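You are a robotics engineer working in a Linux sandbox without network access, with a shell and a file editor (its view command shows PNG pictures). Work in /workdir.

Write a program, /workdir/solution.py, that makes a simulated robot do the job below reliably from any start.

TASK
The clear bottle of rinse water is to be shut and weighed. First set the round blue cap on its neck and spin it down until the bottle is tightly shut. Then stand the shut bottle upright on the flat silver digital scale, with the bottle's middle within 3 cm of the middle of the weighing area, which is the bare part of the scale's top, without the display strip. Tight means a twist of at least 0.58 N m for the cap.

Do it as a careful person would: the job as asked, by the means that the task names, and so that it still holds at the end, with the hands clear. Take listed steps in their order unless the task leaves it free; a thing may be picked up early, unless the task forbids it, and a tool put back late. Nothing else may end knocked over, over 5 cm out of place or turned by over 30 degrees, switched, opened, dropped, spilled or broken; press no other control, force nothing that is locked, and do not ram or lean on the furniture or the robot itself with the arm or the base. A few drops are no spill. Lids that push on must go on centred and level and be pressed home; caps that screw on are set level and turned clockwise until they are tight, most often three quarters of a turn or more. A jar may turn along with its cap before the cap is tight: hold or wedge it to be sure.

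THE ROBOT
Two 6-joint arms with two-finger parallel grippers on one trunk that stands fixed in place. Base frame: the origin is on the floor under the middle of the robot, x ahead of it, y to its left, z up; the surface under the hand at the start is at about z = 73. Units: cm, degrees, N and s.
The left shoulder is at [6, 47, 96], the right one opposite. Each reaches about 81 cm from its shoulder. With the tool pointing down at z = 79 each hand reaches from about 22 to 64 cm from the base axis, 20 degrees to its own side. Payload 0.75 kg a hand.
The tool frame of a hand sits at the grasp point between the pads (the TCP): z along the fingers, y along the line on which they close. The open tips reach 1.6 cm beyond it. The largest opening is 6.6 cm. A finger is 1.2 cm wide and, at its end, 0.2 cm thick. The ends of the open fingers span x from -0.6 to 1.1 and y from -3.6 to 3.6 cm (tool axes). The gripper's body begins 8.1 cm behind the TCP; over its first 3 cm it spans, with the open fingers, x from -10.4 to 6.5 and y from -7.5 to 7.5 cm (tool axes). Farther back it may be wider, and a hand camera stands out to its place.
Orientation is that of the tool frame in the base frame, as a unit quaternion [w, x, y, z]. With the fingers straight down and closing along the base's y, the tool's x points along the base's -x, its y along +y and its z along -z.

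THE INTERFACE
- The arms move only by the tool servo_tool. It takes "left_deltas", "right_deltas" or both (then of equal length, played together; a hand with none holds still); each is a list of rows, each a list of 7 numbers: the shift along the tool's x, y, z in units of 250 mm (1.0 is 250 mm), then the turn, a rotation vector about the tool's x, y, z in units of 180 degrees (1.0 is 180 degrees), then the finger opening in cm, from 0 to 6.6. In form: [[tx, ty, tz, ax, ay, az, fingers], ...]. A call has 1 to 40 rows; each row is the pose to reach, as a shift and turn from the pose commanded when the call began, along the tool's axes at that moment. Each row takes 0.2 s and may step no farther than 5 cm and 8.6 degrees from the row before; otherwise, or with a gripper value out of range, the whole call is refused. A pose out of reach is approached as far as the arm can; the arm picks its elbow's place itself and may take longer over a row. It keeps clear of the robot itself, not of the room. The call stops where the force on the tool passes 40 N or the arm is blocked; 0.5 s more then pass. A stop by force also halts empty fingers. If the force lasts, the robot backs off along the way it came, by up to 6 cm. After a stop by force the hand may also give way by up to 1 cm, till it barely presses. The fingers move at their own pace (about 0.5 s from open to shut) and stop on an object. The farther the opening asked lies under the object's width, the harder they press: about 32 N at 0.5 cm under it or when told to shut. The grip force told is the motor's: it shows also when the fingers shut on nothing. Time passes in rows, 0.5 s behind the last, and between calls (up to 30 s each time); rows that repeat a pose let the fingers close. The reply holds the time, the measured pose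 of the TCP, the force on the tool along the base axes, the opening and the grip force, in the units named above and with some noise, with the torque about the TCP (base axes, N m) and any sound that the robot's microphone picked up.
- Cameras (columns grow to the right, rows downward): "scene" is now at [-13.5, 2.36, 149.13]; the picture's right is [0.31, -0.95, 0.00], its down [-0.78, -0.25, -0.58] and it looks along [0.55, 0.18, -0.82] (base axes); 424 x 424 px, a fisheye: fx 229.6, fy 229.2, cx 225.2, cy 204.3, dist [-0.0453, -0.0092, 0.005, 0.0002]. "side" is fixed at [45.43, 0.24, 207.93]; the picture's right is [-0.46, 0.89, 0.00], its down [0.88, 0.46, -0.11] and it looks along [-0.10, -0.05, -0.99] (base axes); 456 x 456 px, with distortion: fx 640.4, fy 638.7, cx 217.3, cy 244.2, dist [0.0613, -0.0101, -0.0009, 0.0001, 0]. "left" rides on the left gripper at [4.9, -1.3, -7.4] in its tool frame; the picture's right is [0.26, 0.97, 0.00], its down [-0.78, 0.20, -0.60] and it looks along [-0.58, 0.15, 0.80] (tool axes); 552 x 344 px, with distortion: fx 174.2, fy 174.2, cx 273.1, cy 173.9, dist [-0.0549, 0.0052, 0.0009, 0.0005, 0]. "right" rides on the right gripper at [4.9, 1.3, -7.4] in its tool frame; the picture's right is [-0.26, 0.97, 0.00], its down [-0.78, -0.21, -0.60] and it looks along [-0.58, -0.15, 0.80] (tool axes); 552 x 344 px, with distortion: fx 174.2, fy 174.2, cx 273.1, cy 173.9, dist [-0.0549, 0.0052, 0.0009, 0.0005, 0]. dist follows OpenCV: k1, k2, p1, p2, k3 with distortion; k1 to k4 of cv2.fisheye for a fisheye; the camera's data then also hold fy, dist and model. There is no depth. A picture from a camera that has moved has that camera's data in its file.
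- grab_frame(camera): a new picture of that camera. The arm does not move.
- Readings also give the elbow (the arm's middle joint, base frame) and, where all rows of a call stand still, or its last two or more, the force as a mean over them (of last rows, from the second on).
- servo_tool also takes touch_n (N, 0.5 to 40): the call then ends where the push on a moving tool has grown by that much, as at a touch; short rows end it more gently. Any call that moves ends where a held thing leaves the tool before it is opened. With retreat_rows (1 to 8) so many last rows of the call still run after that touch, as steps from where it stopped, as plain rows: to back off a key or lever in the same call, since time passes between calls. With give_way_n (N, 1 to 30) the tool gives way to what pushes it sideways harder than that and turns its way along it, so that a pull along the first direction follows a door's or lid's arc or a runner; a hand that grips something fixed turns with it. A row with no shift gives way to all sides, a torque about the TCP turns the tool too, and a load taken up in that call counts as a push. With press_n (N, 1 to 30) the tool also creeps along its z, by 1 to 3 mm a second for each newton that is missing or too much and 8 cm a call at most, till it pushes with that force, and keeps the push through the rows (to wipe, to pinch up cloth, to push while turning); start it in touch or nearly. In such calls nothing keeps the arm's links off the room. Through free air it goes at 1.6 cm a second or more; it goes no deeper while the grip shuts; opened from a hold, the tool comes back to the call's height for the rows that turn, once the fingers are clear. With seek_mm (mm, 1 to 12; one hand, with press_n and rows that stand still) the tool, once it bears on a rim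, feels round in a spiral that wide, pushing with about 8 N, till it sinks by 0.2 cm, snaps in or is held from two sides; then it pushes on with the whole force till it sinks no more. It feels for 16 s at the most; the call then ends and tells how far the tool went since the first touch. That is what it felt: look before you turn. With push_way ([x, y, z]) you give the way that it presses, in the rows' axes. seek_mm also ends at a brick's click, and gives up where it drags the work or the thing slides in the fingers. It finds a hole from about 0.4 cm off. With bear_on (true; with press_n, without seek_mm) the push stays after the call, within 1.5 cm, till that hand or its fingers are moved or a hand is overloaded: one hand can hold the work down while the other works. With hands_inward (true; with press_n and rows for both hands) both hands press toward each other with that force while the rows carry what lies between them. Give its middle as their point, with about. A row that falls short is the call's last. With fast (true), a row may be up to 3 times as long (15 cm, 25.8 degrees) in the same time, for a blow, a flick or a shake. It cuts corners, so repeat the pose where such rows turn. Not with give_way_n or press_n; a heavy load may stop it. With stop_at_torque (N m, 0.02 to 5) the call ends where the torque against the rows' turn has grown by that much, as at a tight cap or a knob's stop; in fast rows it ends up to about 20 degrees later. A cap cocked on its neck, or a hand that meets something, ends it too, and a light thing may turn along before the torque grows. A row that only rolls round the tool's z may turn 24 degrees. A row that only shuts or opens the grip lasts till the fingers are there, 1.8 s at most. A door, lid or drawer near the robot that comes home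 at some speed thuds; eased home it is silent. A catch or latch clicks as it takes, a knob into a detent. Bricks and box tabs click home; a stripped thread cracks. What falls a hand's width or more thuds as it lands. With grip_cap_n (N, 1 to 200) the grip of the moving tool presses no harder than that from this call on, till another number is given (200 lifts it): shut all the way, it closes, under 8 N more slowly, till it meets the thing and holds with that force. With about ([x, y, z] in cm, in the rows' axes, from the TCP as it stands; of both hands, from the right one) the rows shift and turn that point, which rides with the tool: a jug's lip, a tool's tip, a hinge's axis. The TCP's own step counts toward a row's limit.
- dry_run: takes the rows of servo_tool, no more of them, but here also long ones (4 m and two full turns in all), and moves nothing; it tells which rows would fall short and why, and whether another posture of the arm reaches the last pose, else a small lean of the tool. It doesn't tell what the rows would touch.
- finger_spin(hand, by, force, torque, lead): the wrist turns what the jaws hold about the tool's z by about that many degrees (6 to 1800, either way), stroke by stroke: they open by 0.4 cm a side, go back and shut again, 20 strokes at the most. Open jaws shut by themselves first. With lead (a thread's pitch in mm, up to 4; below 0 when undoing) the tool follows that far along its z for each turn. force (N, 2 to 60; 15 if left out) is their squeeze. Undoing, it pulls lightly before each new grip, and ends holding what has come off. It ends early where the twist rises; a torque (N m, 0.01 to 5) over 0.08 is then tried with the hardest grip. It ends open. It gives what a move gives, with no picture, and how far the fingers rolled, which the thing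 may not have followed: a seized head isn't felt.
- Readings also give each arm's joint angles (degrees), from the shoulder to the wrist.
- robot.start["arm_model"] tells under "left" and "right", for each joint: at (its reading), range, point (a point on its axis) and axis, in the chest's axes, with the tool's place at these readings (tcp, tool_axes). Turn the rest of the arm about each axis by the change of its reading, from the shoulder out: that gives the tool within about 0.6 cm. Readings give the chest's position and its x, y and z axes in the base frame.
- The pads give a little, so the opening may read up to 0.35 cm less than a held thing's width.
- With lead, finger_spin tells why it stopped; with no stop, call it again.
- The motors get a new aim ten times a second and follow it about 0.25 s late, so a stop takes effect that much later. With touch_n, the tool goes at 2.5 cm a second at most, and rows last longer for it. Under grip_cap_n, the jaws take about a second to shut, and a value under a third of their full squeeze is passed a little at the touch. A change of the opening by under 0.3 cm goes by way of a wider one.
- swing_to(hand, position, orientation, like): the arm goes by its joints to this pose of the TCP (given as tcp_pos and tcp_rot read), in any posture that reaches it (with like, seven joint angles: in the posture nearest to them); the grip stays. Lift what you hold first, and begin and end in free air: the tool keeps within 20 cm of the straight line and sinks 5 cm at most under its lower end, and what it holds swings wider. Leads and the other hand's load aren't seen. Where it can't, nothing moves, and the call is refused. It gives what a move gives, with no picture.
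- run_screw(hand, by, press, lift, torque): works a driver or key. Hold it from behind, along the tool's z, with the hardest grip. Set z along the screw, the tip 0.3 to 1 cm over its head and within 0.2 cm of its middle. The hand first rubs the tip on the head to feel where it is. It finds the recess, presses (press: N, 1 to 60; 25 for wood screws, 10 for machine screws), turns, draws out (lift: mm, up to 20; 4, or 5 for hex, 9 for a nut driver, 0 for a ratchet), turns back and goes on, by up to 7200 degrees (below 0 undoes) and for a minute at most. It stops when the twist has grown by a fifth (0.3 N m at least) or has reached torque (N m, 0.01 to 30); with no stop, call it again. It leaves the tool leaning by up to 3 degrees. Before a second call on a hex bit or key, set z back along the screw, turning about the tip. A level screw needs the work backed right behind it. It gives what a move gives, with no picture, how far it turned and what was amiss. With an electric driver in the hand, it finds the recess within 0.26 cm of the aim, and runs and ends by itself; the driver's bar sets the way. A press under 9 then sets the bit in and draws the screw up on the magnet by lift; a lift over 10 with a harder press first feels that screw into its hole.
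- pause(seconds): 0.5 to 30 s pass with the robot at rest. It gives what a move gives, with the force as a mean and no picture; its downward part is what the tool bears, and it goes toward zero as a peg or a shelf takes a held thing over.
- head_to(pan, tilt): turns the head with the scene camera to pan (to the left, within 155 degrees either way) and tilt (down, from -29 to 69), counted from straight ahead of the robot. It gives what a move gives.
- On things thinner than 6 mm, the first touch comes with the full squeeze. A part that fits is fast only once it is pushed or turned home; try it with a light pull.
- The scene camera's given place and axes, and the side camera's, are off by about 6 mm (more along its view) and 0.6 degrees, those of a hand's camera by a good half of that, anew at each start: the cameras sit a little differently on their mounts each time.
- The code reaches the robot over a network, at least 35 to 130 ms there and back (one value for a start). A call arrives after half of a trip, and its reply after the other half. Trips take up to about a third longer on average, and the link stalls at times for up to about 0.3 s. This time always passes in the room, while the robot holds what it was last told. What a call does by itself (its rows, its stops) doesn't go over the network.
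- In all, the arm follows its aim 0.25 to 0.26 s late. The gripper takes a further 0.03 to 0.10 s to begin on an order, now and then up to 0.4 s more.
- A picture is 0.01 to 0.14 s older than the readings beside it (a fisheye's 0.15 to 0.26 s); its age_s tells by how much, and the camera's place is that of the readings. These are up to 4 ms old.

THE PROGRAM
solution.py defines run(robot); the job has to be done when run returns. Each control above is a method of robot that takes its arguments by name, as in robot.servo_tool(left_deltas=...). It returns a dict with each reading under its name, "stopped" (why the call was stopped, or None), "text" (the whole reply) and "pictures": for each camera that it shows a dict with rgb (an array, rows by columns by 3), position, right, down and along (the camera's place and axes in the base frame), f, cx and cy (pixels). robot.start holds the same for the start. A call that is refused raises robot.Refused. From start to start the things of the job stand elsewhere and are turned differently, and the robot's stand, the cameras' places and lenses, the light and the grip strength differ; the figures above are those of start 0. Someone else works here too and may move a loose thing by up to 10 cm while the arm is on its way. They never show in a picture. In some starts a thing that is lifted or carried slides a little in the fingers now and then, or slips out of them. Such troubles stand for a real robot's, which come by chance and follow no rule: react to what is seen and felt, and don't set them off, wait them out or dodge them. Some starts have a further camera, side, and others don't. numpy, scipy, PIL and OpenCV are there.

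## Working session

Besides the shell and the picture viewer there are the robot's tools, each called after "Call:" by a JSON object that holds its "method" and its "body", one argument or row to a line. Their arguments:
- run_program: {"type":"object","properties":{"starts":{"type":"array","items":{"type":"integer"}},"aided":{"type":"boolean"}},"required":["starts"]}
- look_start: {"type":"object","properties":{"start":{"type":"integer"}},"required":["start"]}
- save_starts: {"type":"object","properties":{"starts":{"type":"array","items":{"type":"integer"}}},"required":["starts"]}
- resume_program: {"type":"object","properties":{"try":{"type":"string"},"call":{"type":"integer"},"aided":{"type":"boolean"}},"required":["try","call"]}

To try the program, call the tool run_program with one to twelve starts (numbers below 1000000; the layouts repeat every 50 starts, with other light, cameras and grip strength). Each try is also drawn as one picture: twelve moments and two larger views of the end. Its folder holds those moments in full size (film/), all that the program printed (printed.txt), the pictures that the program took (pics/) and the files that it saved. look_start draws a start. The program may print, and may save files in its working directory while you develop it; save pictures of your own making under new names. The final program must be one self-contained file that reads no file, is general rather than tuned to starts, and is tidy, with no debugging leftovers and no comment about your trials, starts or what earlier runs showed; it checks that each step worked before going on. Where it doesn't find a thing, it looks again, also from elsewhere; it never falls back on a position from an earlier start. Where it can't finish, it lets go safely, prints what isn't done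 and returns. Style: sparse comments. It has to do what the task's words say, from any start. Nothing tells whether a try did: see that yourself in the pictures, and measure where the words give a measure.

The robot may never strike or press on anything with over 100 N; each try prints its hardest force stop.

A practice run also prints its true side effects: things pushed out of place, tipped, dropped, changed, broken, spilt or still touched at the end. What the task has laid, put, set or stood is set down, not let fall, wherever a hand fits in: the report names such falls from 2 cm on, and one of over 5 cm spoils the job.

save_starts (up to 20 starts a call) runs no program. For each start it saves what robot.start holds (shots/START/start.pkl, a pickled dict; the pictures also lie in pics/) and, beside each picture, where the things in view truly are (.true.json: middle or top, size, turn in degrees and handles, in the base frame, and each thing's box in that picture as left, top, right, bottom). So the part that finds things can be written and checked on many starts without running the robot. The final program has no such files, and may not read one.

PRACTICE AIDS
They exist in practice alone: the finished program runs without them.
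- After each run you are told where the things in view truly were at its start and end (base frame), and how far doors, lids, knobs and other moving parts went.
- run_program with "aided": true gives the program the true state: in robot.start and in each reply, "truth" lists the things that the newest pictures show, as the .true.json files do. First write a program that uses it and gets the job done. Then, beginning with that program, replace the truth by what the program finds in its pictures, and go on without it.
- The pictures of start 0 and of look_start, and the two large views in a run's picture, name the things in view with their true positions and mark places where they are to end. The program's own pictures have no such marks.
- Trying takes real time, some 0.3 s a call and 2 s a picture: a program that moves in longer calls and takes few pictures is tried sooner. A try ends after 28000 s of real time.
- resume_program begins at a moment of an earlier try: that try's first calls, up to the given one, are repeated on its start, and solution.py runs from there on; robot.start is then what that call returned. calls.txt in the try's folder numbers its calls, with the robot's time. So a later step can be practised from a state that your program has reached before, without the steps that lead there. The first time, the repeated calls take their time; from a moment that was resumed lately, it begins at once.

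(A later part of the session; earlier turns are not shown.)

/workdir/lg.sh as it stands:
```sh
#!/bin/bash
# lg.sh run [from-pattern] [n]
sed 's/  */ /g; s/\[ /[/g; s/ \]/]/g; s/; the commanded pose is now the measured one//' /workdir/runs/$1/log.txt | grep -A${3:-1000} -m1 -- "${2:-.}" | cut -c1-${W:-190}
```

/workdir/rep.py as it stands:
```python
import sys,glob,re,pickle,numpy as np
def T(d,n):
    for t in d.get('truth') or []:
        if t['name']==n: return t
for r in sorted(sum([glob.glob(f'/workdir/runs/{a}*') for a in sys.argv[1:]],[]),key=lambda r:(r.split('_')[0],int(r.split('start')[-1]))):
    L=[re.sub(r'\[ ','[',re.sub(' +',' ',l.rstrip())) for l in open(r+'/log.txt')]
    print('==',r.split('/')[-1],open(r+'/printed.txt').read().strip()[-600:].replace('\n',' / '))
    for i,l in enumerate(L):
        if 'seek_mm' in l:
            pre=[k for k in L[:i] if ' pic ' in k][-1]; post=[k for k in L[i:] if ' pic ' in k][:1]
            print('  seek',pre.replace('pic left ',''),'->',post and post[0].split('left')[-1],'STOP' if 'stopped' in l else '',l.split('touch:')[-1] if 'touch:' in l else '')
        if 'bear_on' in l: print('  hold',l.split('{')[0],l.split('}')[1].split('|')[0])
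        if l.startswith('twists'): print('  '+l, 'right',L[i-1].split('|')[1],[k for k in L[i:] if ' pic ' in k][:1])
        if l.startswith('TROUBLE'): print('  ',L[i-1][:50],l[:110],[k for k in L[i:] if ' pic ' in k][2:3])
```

```bash
cd /workdir && python3 rep.py 013
```

```text
== 013_start0  in run /     job.persist(job.shut, 3) and job.persist(job.weigh, 2) /     ~~~~~~~~~~~^^^^^^^^^^^^^ /   File "solution.py", line 941, in persist /     self.clear_hands() /     ~~~~~~~~~~~~~~~~^^ /   File "solution.py", line 903, in clear_hands /     self.park(self.right) /     ~~~~~~~~~^^^^^^^^^^^^ /   File "solution.py", line 690, in park /     arm.move(pos, tool_axes(arm.bearing(pos), 85), step=4.5) /     ~~~~~~~~^^^^^^^^^^^^^^^^^^^^^^^^^^^^^^^^^^^^^^^^^^^^^^^^ /   File "solution.py", line 542, in move /     raise Failed(f"the {self.name} arm stopped: {stopped}") / <run_path>.Failed: the right arm stopped: out of reach
  hold  #46 t55.2 r   [44.16 10.79 82.67] j6 -4.3 F [-10.5, -12.2, 14.5] Mz -0.12 w 6.58 31.5 
  seek #55 T[44.5, 10.7, 88.2] y-25.0 t1 T[44.6, 10.6, 79.8] y-21.0 t0 ->  T[44.6, 10.7, 86.3] y-25.0 t0 T[44.6, 10.7, 79.8] y-21.0 t0 STOP  [0.15, -0.05, -1.55]
  twists 430.5 [0. 0.54 0.62 0.81 0.85 0.97 1.08] right  6.55 -0.78 14.2 ['#103 pic right T[44.6, 11.0, 85.9] y-103.0 t0 T[44.6, 11.0, 79.8] y-21.0 t0']
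== 013_start1 the left hand has no proper hold / the left hand has no proper hold / the left hand has no proper hold
  hold  #31 t42.2 r   [34.93 2.52 82.63] j6 3.3 F [-5.8, -8.5, 18.2] Mz -0.08 w 6.56 31.9 
  seek #40 T[34.8, 2.9, 88.2] y-65.0 t0 T[34.8, 2.9, 79.8] y98.0 t0 ->  T[34.6, 3.1, 86.4] y-63.0 t1 T[34.7, 3.1, 79.8] y98.0 t1   [-0.23, 0.19, 0.0]
    #49 t75.8 l [36.23 1.79 89.77] j6 128.3 F [4.5, - TROUBLE the left hand has no proper hold ['#52 pic scene T[35.1, 2.9, 86.3] y-63.0 t0 T[35.1, 2.9, 79.8] y98.0 t0']
  hold  #74 t108.0 r   [35.24 2.88 82.52] j6 3.1 F [-6.4, -11.0, 17.8] Mz 0.06 w 6.57 32.4 
    #81 t116.3 l [37.91 36.22 97.02] j6 89.9 F [-3.1, TROUBLE the left hand has no proper hold ['#84 pic scene T[35.2, 3.1, 86.3] y-63.0 t0 T[35.2, 3.1, 79.8] y97.0 t0']
  hold  #104 t144.8 r   [35.45 2.95 82.57] j6 2.7 F [-5.2, -10.1, 17.6] Mz 0.11 w 6.57 32.2 
    #109 t149.0 l [37.96 36.32 97.07] j6 90.7 F [-10. TROUBLE the left hand has no proper hold ['#112 pic scene T[35.3, 3.2, 86.3] y-64.0 t0 T[35.3, 3.2, 79.8] y96.0 t0']
== 013_start2 the right arm stopped: stopped in row 12 (right hand): the held thing left the tool; the commanded pose is now the measured one
    #33 t38.8 r [39.24 -3.44 88.29] j6 2.2 F [9.6, 13 TROUBLE the right arm stopped: stopped in row 12 (right hand): the held thing left the tool; the commanded pos ['#36 pic scene T[33.8, 29.4, 77.5] y-90.0 t1 T[41.8, -8.5, 79.8] y124.0 t0']
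  hold  #71 t79.9 r   [34.61 3.99 82.78] j6 0.8 F [-6.1, -9.5, 16.7] Mz -0.07 w 6.56 32.6 
  seek #80 T[33.4, 4.2, 88.0] y-26.0 t1 T[33.5, 4.2, 79.8] y136.0 t0 ->  T[33.7, 4.2, 86.3] y-26.0 t0 T[33.7, 4.2, 79.8] y135.0 t0   [0.22, 0.03, -0.01]
  twists 426.6 [0. 0.62 0.64 0.86 0.94 1.06] right  6.56 -0.74 19.2 ['#126 pic right T[33.4, 4.7, 85.9] y-102.0 t0 T[33.4, 4.6, 79.8] y136.0 t0']
== 013_start3  in run /     job.persist(job.shut, 3) and job.persist(job.weigh, 2) /     ~~~~~~~~~~~^^^^^^^^^^^^^ /   File "solution.py", line 941, in persist /     self.clear_hands() /     ~~~~~~~~~~~~~~~~^^ /   File "solution.py", line 903, in clear_hands /     self.park(self.right) /     ~~~~~~~~~^^^^^^^^^^^^ /   File "solution.py", line 690, in park /     arm.move(pos, tool_axes(arm.bearing(pos), 85), step=4.5) /     ~~~~~~~~^^^^^^^^^^^^^^^^^^^^^^^^^^^^^^^^^^^^^^^^^^^^^^^^ /   File "solution.py", line 542, in move /     raise Failed(f"the {self.name} arm stopped: {stopped}") / <run_path>.Failed: the right arm stopped: out of reach
  hold  #48 t56.4 r   [40.23 7.17 82.65] j6 -2.1 F [-5.7, -9.5, 17.0] Mz -0.05 w 6.56 31.6 
  seek #57 T[40.4, 7.4, 88.1] y-28.0 t0 T[40.5, 7.3, 79.8] y-95.0 t0 ->  T[40.2, 7.6, 86.4] y-28.0 t0 T[40.2, 7.6, 79.8] y-95.0 t0   [-0.26, 0.28, -0.04]
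  twists 428.1 [0. 0.57 0.56 0.63 0.74 0.82 0.91 0.83 1.01 1. ] right  6.4 -0.68 17.0 ['#110 pic right T[40.3, 7.4, 85.9] y-112.0 t0 T[40.3, 7.4, 79.8] y-102.0 t0']
```

```bash
cd /workdir && sed -i "s/\[-600:\]/[-150:]/" rep.py; W=330 ./lg.sh 013_start0 "#104" | grep -v "^note\|^see\|^move\| l \["; ./lg.sh 013_start1 "#41" 12| grep -v "^note\|^see"; W=260 ./lg.sh 013_start3 "#110" | grep -v "^note\|^see\|^move"
```

```text
 #104 t142.4 r [44.39 11.29 82.66] j6 -4.3 F [-0.5, 1.1, -3.5] Mz 0.44 w 6.55 31.1 | 4.45 -0.5 4.1 
 #105 t143.7 r [44.42 11.32 82.65] j6 -4.2 F [-1.4, -1.0, -2.0] Mz 0.14 w 6.6 0.3 | 4.45 -0.2 3.7 
 #106 t144.6 r [44.68 11.13 83.73] j6 -4.2 F [9.1, 17.0, -13.5] Mz 0.07 w 6.6 0.0 | 4.45 -0.08 -0.1 
 #107 t146.3 r [40.83 5.51 83.7] j6 -4.2 F [8.1, 13.1, -13.1] Mz -0.05 w 6.6 0.0 | 4.45 -0.02 -5.7 
 #113 t154.4 r [40.68 5.44 88.19] j6 -4.1 F [7.4, 11.4, -11.8] Mz -0.07 w 6.6 0.0 | 6.6 0.05 2.2 
 #114 t155.6 r [38.49 2.26 93.28] j6 -4.2 F [6.0, 12.4, -9.9] Mz -0.11 w 6.6 0.0 | 6.6 0.04 0.1 
 #115 t157.8 r [42.99 -17.97 94.66] j6 8.9 F [11.1, 8.4, -5.7] Mz 0.05 w 6.6 0.2 | 6.6 0.02 0.4 right hand out of reach, approached as far as the arm can: row 7 (row 7: the arm can't take that pose from this posture; short by 2.5 cm and 6.0 degrees)
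 #41 t69.9 l {'press_n': 8, 'seek_mm': 5} [35.03 2.88 86.9] j6 131.0 F [9.5, -1.6, 18.2] Mz 0.06 w 4.46 32.8 | 6.56 0.1 16.2 the left tool went since the first touch: [-0.23, 0.19, 0.0]
#42 pic left T[34.6, 3.1, 86.4] y-63.0 t1 T[34.7, 3.1, 79.8] y98.0 t1
held [-0.04 -0.17 0.46] -0.48 1.0
 #43 t71.2 l [35.47 2.59 87.3] j6 130.4 F [-3.6, 7.3, -10.1] Mz -0.05 w 4.46 32.8 | 6.56 0.1 18.5 
 #44 t72.0 l [35.66 2.26 88.06] j6 130.4 F [0.5, -0.2, -6.7] Mz 0.0 w 5.96 0.0 | 6.56 0.0 18.8 
#45 pic left T[35.1, 2.9, 86.3] y-63.0 t0 T[35.1, 2.9, 79.8] y98.0 t0
cap at [35.64 2.57 86.42] [-0.03 0.31 -1.64]
 #46 t73.0 l [36.36 1.61 90.1] j6 128.0 F [-12.4, 18.6, -2.1] Mz 0.0 w 5.96 0.1 | 6.56 0.01 17.4 
 #47 t73.8 l [36.38 1.62 90.1] j6 127.9 F [1.4, -1.6, 3.8] Mz -0.03 w 5.96 0.0 | 6.56 -0.05 17.9 
 #48 t74.6 l [36.36 1.63 90.07] j6 127.9 F [0.5, -1.3, 4.4] Mz -0.05 w 5.96 0.0 | 6.56 -0.01 17.5 
move left [35.64 2.57 87.42] err [0.72 -0.94 2.65] [-4.03 -1.09 0.05] slack 5.96
 #49 t75.8 l [36.23 1.79 89.77] j6 128.3 F [4.5, -6.8, 4.5] Mz -0.02 w 0.0 25.5 | 6.56 -0.06 17.1 
TROUBLE the left hand has no proper hold
#110 pic right T[40.3, 7.4, 85.9] y-112.0 t0 T[40.3, 7.4, 79.8] y-102.0 t0
 #111 t156.2 r [40.42 7.64 82.68] j6 -1.7 F [1.1, 1.3, -3.4] Mz 0.47 w 6.4 33.3 | 4.46 -0.45 1.8 
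 #112 t157.5 r [40.39 7.63 82.52] j6 -2.4 F [4.0, 6.6, -6.0] Mz -0.06 w 6.59 0.0 | 4.46 -0.09 1.2 
 #113 t158.3 r [40.15 7.3 82.29] j6 -2.6 F [9.8, 15.1, -20.4] Mz -0.14 w 6.59 0.4 | 4.46 -0.05 1.6 
 #114 t159.9 r [36.46 1.55 82.33] j6 -2.7 F [6.7, 11.1, -20.7] Mz -0.03 w 6.62 0.4 | 0.0 -0.02 -3.1 
 #115 t160.7 l [41.28 8.04 87.19] j6 101.3 F [3.8, -4.2, 1.5] Mz -0.03 w 0.0 25.9 | 6.62 0.03 -0.1 stopped in row 1 (left hand): the held thing left the tool
 #116 t162.3 l [41.28 8.03 87.18] j6 101.3 F [-1.2, 2.4, -0.2] Mz -0.01 w 6.59 0.1 | 6.62 0.02 -0.1 
 #117 t163.3 l [41.35 7.91 91.04] j6 101.6 F [1.0, -0.7, -6.6] Mz -0.03 w 6.59 0.0 | 6.62 0.04 -0.5 
 #118 t164.1 l [41.37 8.21 92.68] j6 101.3 F [0.6, -0.5, -8.2] Mz -0.01 w 6.59 0.0 | 6.62 0.0 -1.0 
 #119 t166.7 l [38.06 35.99 97.19] j6 -2.2 F [12.2, -4.8, 1.7] Mz 0.01 w 6.59 0.1 | 6.62 0.07 -0.3 
 #120 t167.8 r [36.23 1.13 84.62] j6 -2.7 F [5.8, 9.2, -20.5] Mz 0.03 w 6.62 0.1 | 6.59 -0.03 1.3 
 #121 t169.0 r [34.31 -2.17 91.21] j6 -2.5 F [4.6, 10.2, -18.8] Mz -0.09 w 6.62 0.0 | 6.59 0.01 0.8 
 #122 t170.9 r [39.45 -19.63 93.2] j6 5.2 F [1.5, 0.9, -11.5] Mz -0.01 w 6.59 0.1 | 6.59 -0.03 0.9 right hand out of reach, approached as far as the arm can: row 6 (row 6: the arm can't take that pose from this posture; short by 0.9 cm and 2.0 degrees)
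```

View /workdir/runs/013_start3/film.png

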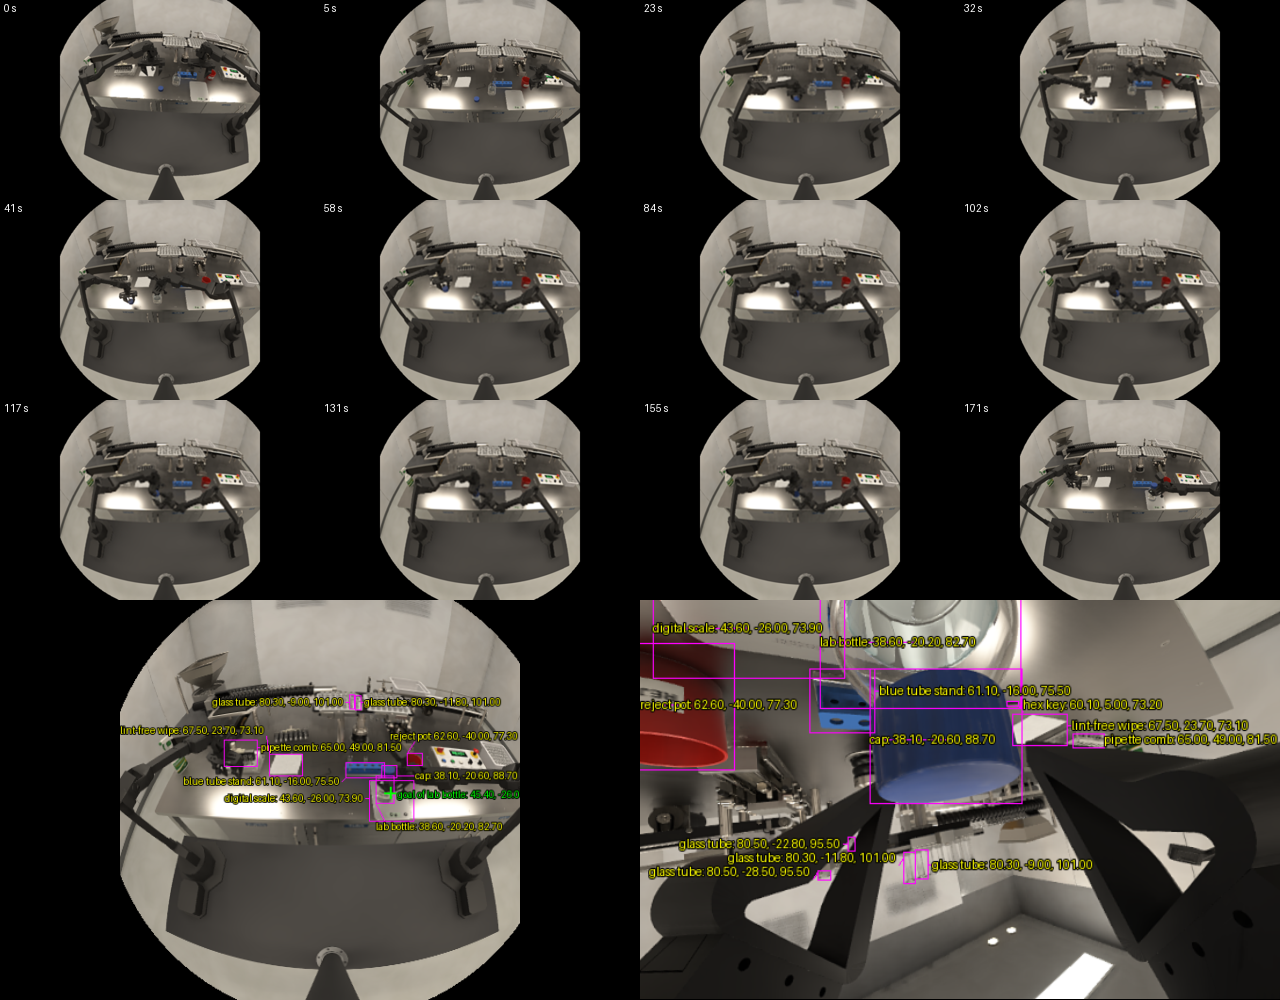

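```bash
cd /workdir && cat build.sh lg.sh ed.py rep.py && cat src/a_view.py src/b_find.py
```

```text
#!/bin/bash
# build.sh final | build.sh [extra.py]
cd /workdir
if [ "$1" = final ]; then cat src/*.py | grep -v '# DEV' > solution.py; else cat src/*.py dev/hooks.py $@ > solution.py; fi
python3 -m py_compile solution.py
#!/bin/bash
# lg.sh run [from-pattern] [n]
sed 's/  */ /g; s/\[ /[/g; s/ \]/]/g; s/; the commanded pose is now the measured one//' /workdir/runs/$1/log.txt | grep -A${3:-1000} -m1 -- "${2:-.}" | cut -c1-${W:-190}
def sub(f,*pairs):
    f='/workdir/'+f; s=open(f).read()
    for a,b in zip(pairs[::2],pairs[1::2]):
        assert s.count(a)==1,(s.count(a),a)
        s=s.replace(a,b)
    open(f,'w').write(s)
import sys,glob,re,pickle,numpy as np
def T(d,n):
    for t in d.get('truth') or []:
        if t['name']==n: return t
for r in sorted(sum([glob.glob(f'/workdir/runs/{a}*') for a in sys.argv[1:]],[]),key=lambda r:(r.split('_')[0],int(r.split('start')[-1]))):
    L=[re.sub(r'\[ ','[',re.sub(' +',' ',l.rstrip())) for l in open(r+'/log.txt')]
    print('==',r.split('/')[-1],open(r+'/printed.txt').read().strip()[-150:].replace('\n',' / '))
    for i,l in enumerate(L):
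        if 'seek_mm' in l:
            pre=[k for k in L[:i] if ' pic ' in k][-1]; post=[k for k in L[i:] if ' pic ' in k][:1]
            print('  seek',pre.replace('pic left ',''),'->',post and post[0].split('left')[-1],'STOP' if 'stopped' in l else '',l.split('touch:')[-1] if 'touch:' in l else '')
        if 'bear_on' in l: print('  hold',l.split('{')[0],l.split('}')[1].split('|')[0])
        if l.startswith('twists'): print('  '+l, 'right',L[i-1].split('|')[1],[k for k in L[i:] if ' pic ' in k][:1])
        if l.startswith('TROUBLE'): print('  ',L[i-1][:50],l[:110],[k for k in L[i:] if ' pic ' in k][2:3])
"""Screws the blue cap onto the rinse bottle, then stands the bottle on the scale."""
import cv2
import numpy as np
from scipy.ndimage import gaussian_filter, map_coordinates
from scipy.optimize import least_squares
from scipy.spatial.transform import Rotation

BENCH = 73.0
CAP_RADIUS, CAP_HEIGHT = 2.28, 2.6
BOTTLE_RADIUS, BOTTLE_HEIGHT, RIM_RADIUS = 3.5, 13.6, 1.7
SCALE_HALF, SCALE_HEIGHT, PAN_OFFSET = np.array([11.0, 8.5]), 1.8, 1.8
RIM = BENCH + BOTTLE_HEIGHT
CAP_LYING, CAP_LOOSE, CAP_SHUT = BENCH + CAP_HEIGHT / 2, RIM - 0.25, RIM - 0.7
TRAVEL = RIM + 8
OPEN, CAP_WIDTH, NECK_WIDTH = 6.6, 4.5, 3.65
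PAD = np.array([0.3, 0.0, 0.6])
BOTTLE_WEIGHT = 3.5
JOINT_STIFFNESS = 2.4
JOINT_LAG = np.array([[-0.14, -1.3, -0.45, -0.2, -0.3, -0.2], [0.14, 0.6, 0.45, 0.2, 0.2, 0.2]])
UP = np.array([0.0, 0.0, 1.0])
# The inner and the outer straight edge of a finger, in tool axes, y counted from its pad.
FINGER_EDGES = np.array([[[-0.12, 0.0, 1.0], [-1.76, 0.45, -3.5]], [[1.02, 0.5, 1.0], [1.68, 1.61, -2.0]]])


class Failed(Exception):
    pass


def unit(v):
    v = np.asarray(v, float)
    return v / (np.linalg.norm(v, axis=-1, keepdims=True) + 1e-12)


def turn(rotvec):
    return Rotation.from_rotvec(rotvec, degrees=True).as_matrix()


def rotvec(matrix):
    return Rotation.from_matrix(matrix).as_rotvec(degrees=True)


def at_height(point, z):
    return np.array([point[0], point[1], z], float)


def gap(a, b):
    return float(np.hypot(a[0] - b[0], a[1] - b[1]))


def circle(count):
    angle = np.arange(count) * 2 * np.pi / count
    return np.column_stack([np.cos(angle), np.sin(angle), np.zeros(count)])


def sample(image, uv, order=1):
    return map_coordinates(image, [uv[..., 1], uv[..., 0]], order=order, mode="nearest")


class View:
    """A picture with its lens and the best known pose of its camera."""

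    def __init__(self, picture):
        self.rgb = np.asarray(picture["rgb"], np.float32)
        self.grey = self.rgb.mean(2)
        self.pos = np.array(picture["position"], float)
        axes = np.column_stack([picture[k] for k in ("right", "down", "along")])
        self.rot = Rotation.from_matrix(axes).as_matrix()
        self.focal = np.array([picture["f"], picture.get("fy", picture["f"])], float)
        self.centre = np.array([picture["cx"], picture["cy"]], float)
        self.fisheye = picture.get("model") == "fisheye"
        self.dist = np.array(picture.get("dist", np.zeros(5)), float)
        self.free = np.zeros(self.grey.shape, np.uint8)
        self.free[2:-2, 2:-2] = 1

    def pixels(self, q):
        k = self.dist
        if self.fisheye:
            r = np.hypot(q[..., 0], q[..., 1]) + 1e-9
            t = np.arctan2(r, q[..., 2])
            s = t * np.polyval([*k[3::-1], 1], t * t) / r
            x, y = q[..., 0] * s, q[..., 1] * s
        else:
            z = np.maximum(q[..., 2], np.hypot(q[..., 0], q[..., 1]) / 4 + 1e-9)
            a, b = q[..., 0] / z, q[..., 1] / z
            r2 = a * a + b * b
            s = 1 + r2 * (k[0] + r2 * (k[1] + r2 * k[4]))
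            x = a * s + 2 * k[2] * a * b + k[3] * (r2 + 2 * a * a)
            y = b * s + k[2] * (r2 + 2 * b * b) + 2 * k[3] * a * b
        return np.stack([x, y], -1) * self.focal + self.centre

    def local(self, points):
        return (np.asarray(points, float) - self.pos) @ self.rot

    def project(self, points):
        return self.pixels(self.local(points))

    def rays(self, uv):
        q = ((np.asarray(uv, float) - self.centre) / self.focal).reshape(-1, 1, 2)
        undo = cv2.fisheye.undistortPoints if self.fisheye else cv2.undistortPoints
        q = undo(q, np.eye(3), self.dist).reshape(-1, 2)
        return unit(np.column_stack([q, np.ones(len(q))]))

    def on_level(self, uv, z):
        way = self.rays(uv) @ self.rot.T
        return self.pos + way * (z - self.pos[2]) / np.minimum(way[:, 2:], -1e-3)

    def shows(self, uv):
        return sample(self.free, uv, 0) > 0


class Patch:
    """A level square of spots as a view shows it, with a margin for looking beside each spot."""

    def __init__(self, view, centre, half, margin, step):
        self.view, self.step = view, step
        self.pad, self.size = int(margin / step) + 1, 2 * int(half / step) + 1
        axis = (np.arange(self.size + 2 * self.pad) - self.size // 2 - self.pad) * step
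        grid = centre + np.stack(np.meshgrid(axis, axis, [0], indexing="ij"), -1)[:, :, 0]
        self.uv = view.project(grid)
        self.shown = view.shows(self.uv)
        self.spots = self.beside(grid, np.zeros(2))

    def flatten(self, image):
        return sample(image, self.uv)

    def beside(self, flat, offset):
        i, j = np.round(offset[:2] / self.step).astype(int) + self.pad
        return flat[i:i + self.size, j:j + self.size]

    def peak(self, score):
        return self.spots.reshape(-1, 3)[score.argmax()]


def cap_blue(view):
    """How strongly each pixel has the cap's blue, whatever the light's cast."""
    lit = view.rgb[(view.grey > 50) & (view.grey < 220)]
    cast = np.median(lit / lit.mean(1, keepdims=True), axis=0)
    r, g, b = np.moveaxis(view.rgb / cast, 2, 0)
    return b - (r + g) / 2, b


def cap_outline(view, centre, rot):
    """Points of the cap's silhouette, in its own axes, with their pixels and outward normals."""
    ring = circle(72) * CAP_RADIUS
    points = np.vstack([ring + UP * CAP_HEIGHT / 2, ring - UP * CAP_HEIGHT / 2])
    uv = view.project(centre + points @ rot.T)
    hull = cv2.convexHull(uv.astype(np.float32), returnPoints=False)[:, 0]
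    along = unit(np.roll(uv[hull], -1, 0) - np.roll(uv[hull], 1, 0))
    normal = along[:, ::-1] * [1, -1]
    normal *= np.sign(np.sum(normal * (uv[hull] - uv.mean(0))))
    return points[hull], uv[hull], normal


def cap_crease(view, centre, rot):
    """Points where a held cap's top meets its wall, with the pixels they show at and the way across."""
    ring = circle(120)
    points = ring[ring[:, 0] > 0.8] * (CAP_RADIUS - 0.0) - UP * CAP_HEIGHT / 2
    uv = view.project(centre + points @ rot.T)
    wall = view.project(centre + (points + UP * CAP_HEIGHT) @ rot.T) - uv
    steps = np.arange(-10, min(10, np.linalg.norm(wall, axis=1).mean() - 5), 0.1)
    shade = sample(view.rgb[..., 2], uv[:, None] + steps[:, None] * unit(wall)[:, None]).mean(0)
    return points, uv + steps[gaussian_filter(shade, 8, order=1).argmin()] * unit(wall), unit(wall)


def fit_cap(view, centre, rot=np.eye(3), held=False):
    """Fits the cap's outline; gives its middle, a held cap's tilt between the pads and the share that agrees."""
    blue = cap_blue(view)[0]
    fit, share = np.array([*centre, 0.0]), 0.0

    def axes(x):
        return rot @ turn([0, x[3] * held, 0])

    for part in (0.45, 0.3, 0.15, 0.06, 0.05, 0.05):
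        points, uv, normal = cap_outline(view, fit[:3], axes(fit))
        size = np.linalg.norm(uv - uv.mean(0), axis=1).mean()
        steps = np.linspace(-1, 1, 41) * max(part * size, 2.5)
        line = uv[:, None] + steps[:, None] * normal[:, None]
        inner, outer = (sample(blue, line + side * normal[:, None]) for side in (-1.5, 1.5))
        drop = np.maximum(inner - outer - 0.5 * np.maximum(outer, 0), 0)
        near = np.abs(steps - steps[drop.argmax(1)][:, None]) < 2.5
        weight = np.maximum(inner - outer, 0) ** 2 * near + 1e-9
        edge = uv + normal * ((weight * steps).sum(1) / weight.sum(1))[:, None]
        good = drop.max(1) > 8
        if good.sum() < 20:
            return fit[:3], 0.0, 0.0
        parts = [(points[good], edge[good], normal[good])]
        if held and part < 0.2:
            parts.append(cap_crease(view, fit[:3], axes(fit)))
        points, edge, normal = map(np.vstack, zip(*parts))

        def miss(x):
            off = np.sum((view.project(x[:3] + points @ axes(x).T) - edge) * normal, 1)
            return np.append(off, x[3] * part ** 2 * 10)

        fit = least_squares(miss, fit, loss="cauchy", f_scale=max(0.4, part * size / 6), x_scale=[1, 1, 1, 30]).x
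        share = np.sum(np.abs(miss(fit)[:good.sum()]) < 0.7 + 0.02 * size) / len(good)
    return fit[:3], fit[3], share


def find_cap(view, near, within):
    """The cap's middle, at about the height of the given place, or None."""
    blue, level = cap_blue(view)
    mask = (gaussian_filter(blue, 0.7) > np.maximum(14, 0.27 * level)).astype(np.uint8)
    _, _, stats, middles = cv2.connectedComponentsWithStats(mask)
    best, best_share = None, 0.6
    for area, uv in zip(stats[1:, cv2.CC_STAT_AREA], middles[1:]):
        guess = view.on_level(uv, near[2])[0]
        if area < 30 or gap(guess, near) > within:
            continue
        outline = cap_outline(view, guess, np.eye(3))[1]
        if not 0.45 < area / max(cv2.contourArea(outline.astype(np.float32)), 1) < 1.9:
            continue
        centre, _, share = fit_cap(view, guess)
        ratio = np.linalg.norm(centre - view.pos) / np.linalg.norm(guess - view.pos)
        if share > best_share and 0.8 < ratio < 1.25:
            best, best_share = centre, share
    return best


def ring_scores(patch):
    """How much each spot looks like the middle of the rim's dark ring."""
    flat = np.log(patch.flatten(patch.view.grey) + 15)
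    score = 0
    for way in circle(40):
        inner, ring, outer = (patch.beside(flat, way * (RIM_RADIUS + d)) for d in (-0.32, 0, 0.32))
        depth = np.clip(np.minimum(inner, outer) - ring, 0, 0.5)
        score += np.sqrt(depth * 2) * patch.beside(patch.shown, way * RIM_RADIUS) / 40
    return score


def fit_rim(view, centre):
    """Fits the rim's ring; gives its middle and the share of it that agrees."""
    ways = circle(72)
    share = 0.0
    for reach in (0.3, 0.2, 0.15):
        steps = np.linspace(-reach, reach, 25)
        inner, ring, outer = (
            sample(view.grey, view.project(centre + ways[:, None] * (RIM_RADIUS + steps + d)[:, None]))
            for d in (-0.25, 0, 0.25))
        depth = np.maximum(np.minimum(inner, outer) - ring, 0)
        weight = depth ** 2 + 1e-9
        seen = view.project(centre + ways * (RIM_RADIUS + (weight * steps).sum(1) / weight.sum(1))[:, None])
        uv = view.project(centre + ways * RIM_RADIUS)
        normal = unit(np.roll(uv, -1, 0) - np.roll(uv, 1, 0))[:, ::-1] * [1, -1]
        good = (depth.max(1) > 5) & view.shows(seen)
        if good.sum() < 20:
            return centre, 0.0

        def miss(c):
            return np.sum((view.project(c + ways * RIM_RADIUS) - seen) * normal, 1)[good]

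        centre = least_squares(miss, centre, loss="cauchy", f_scale=0.3).x
        share = np.sum(np.abs(miss(centre)) < 0.6) / len(ways)
    return centre, share


def find_rim(view, near, within, least=0.3):
    """The middle of the open bottle's rim, or None."""
    best, best_score = None, least
    drop = view.pos[2] - BENCH - BOTTLE_HEIGHT
    for z in view.pos[2] - drop * np.linspace(0.88, 1.12, 7):
        patch = Patch(view, at_height(near, z), within, RIM_RADIUS + 0.5, 0.1)
        score = ring_scores(patch)
        if score.max() > best_score:
            best, best_score = patch.peak(score), score.max()
    if best is None:
        return None
    centre, share = fit_rim(view, best)
    view.dbg = (best_score, share)  # DEV
    return centre if share > 0.45 else None


def bottle_guesses(view, count=4):
    """Likely places of the bottle in a far view: a shape of its size, paler than the bench around it."""
    spots = np.stack(np.meshgrid(np.arange(20, 70, 0.5), np.arange(-45, 35, 0.5), [BENCH], indexing="ij"), -1)[:, :, 0]
    away = unit((spots - view.pos) * [1, 1, 0])
    across = np.cross(UP, away)
    pale = np.log(gaussian_filter(view.rgb.min(2), 0.7) + 10)

    def paleness(side, ahead, z):
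        return sample(pale, view.project(spots + across * side + away * ahead + UP * z))

    def contrast(places):
        return np.mean([np.clip(paleness(2.6 * s, 2.6 * a, z) - paleness(4.4 * s, 4.4 * a, z), -0.1, 0.3)
                        for s, a, z in places], 0)

    borders = [contrast([(side, 0, z) for z in (0, 2, 4, 6, 8, 9.5)]) for side in (-1, 1)]
    borders.append(contrast([(np.sin(t), -np.cos(t), 0) for t in np.linspace(-0.9, 0.9, 5)]))
    score = np.min(borders, 0) + np.mean(borders, 0)
    guesses = []
    while len(guesses) < count and score.max() > 0.1:
        guesses.append(spots.reshape(-1, 3)[score.argmax()] + UP * BOTTLE_HEIGHT)
        score[np.linalg.norm((spots - guesses[-1])[..., :2], axis=2) < 7] = 0
    return guesses


class Scale:
    """Where the scale stands; its own x runs from the display strip to the far edge."""

    def __init__(self, centre, yaw):
        self.centre, self.rot = centre, turn(UP * yaw)
        self.pan = centre + self.rot[:, 0] * PAN_OFFSET

    def distance(self, points):
        beyond = np.abs((points - self.centre) @ self.rot)[..., :2] - SCALE_HALF
        return np.linalg.norm(np.maximum(beyond, 0), axis=-1)


def find_scale(view, near, within):
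    """The scale by its outline, its green display and its dark button, or None."""
    patch = Patch(view, at_height(near, BENCH + SCALE_HEIGHT), within, 15, 0.4)
    r, g, b = (np.log(gaussian_filter(patch.flatten(view.rgb[..., c]), 0.8) + 10) for c in range(3))
    green, slope = g - (r + b) / 2, np.gradient(g)
    best, best_score = None, 0.62
    for yaw in range(-180, 180, 4):
        rot = turn(UP * yaw)

        def mean_at(image, places):
            return sum(patch.beside(image, rot[:2, :2] @ place) for place in places) / len(places)

        ends, sides = (np.minimum(np.abs(slope[0] * rot[0, k] + slope[1] * rot[1, k]) / 0.06, 1) * patch.shown
                       for k in (0, 1))
        borders = [[[(s * (SCALE_HALF[0] - d), t) for s in (-1, 1) for t in range(-6, 7, 2)],
                    [(t, s * (SCALE_HALF[1] - d)) for s in (-1, 1) for t in range(-9, 10, 2)]] for d in (0, 4.5)]
        outline, clutter = ((mean_at(ends, across) + mean_at(sides, along)) / 2 for across, along in borders)
        display = (mean_at(green, [(-8.6, t) for t in range(-2, 3)])
                   - np.maximum(mean_at(green, [(-6, t) for t in range(-2, 3)]), mean_at(green, [(-8.6, 5), (-8.6, 6)])))
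        button = mean_at(g, [(-6.6, -5.5), (-8.6, -3.8), (-8.6, -7.2)]) - mean_at(g, [(-8.6, -5.9), (-8.6, -5.1)])
        strip = (np.clip(display / 0.06, 0, 1) + np.clip(button / 0.5, 0, 1)) * mean_at(patch.shown, [(-8.6, -3)])
        score = 0.7 * (outline - clutter / 2) + 0.2 * strip
        if score.max() > best_score:
            top = np.maximum(score - score.max() + 0.03, 0) * (np.linalg.norm(patch.spots - patch.peak(score), axis=2) < 2)
            best, best_score = Scale(np.tensordot(top, patch.spots) / top.sum(), yaw), score.max()
    view.dbg = best_score  # DEV
    return best
```

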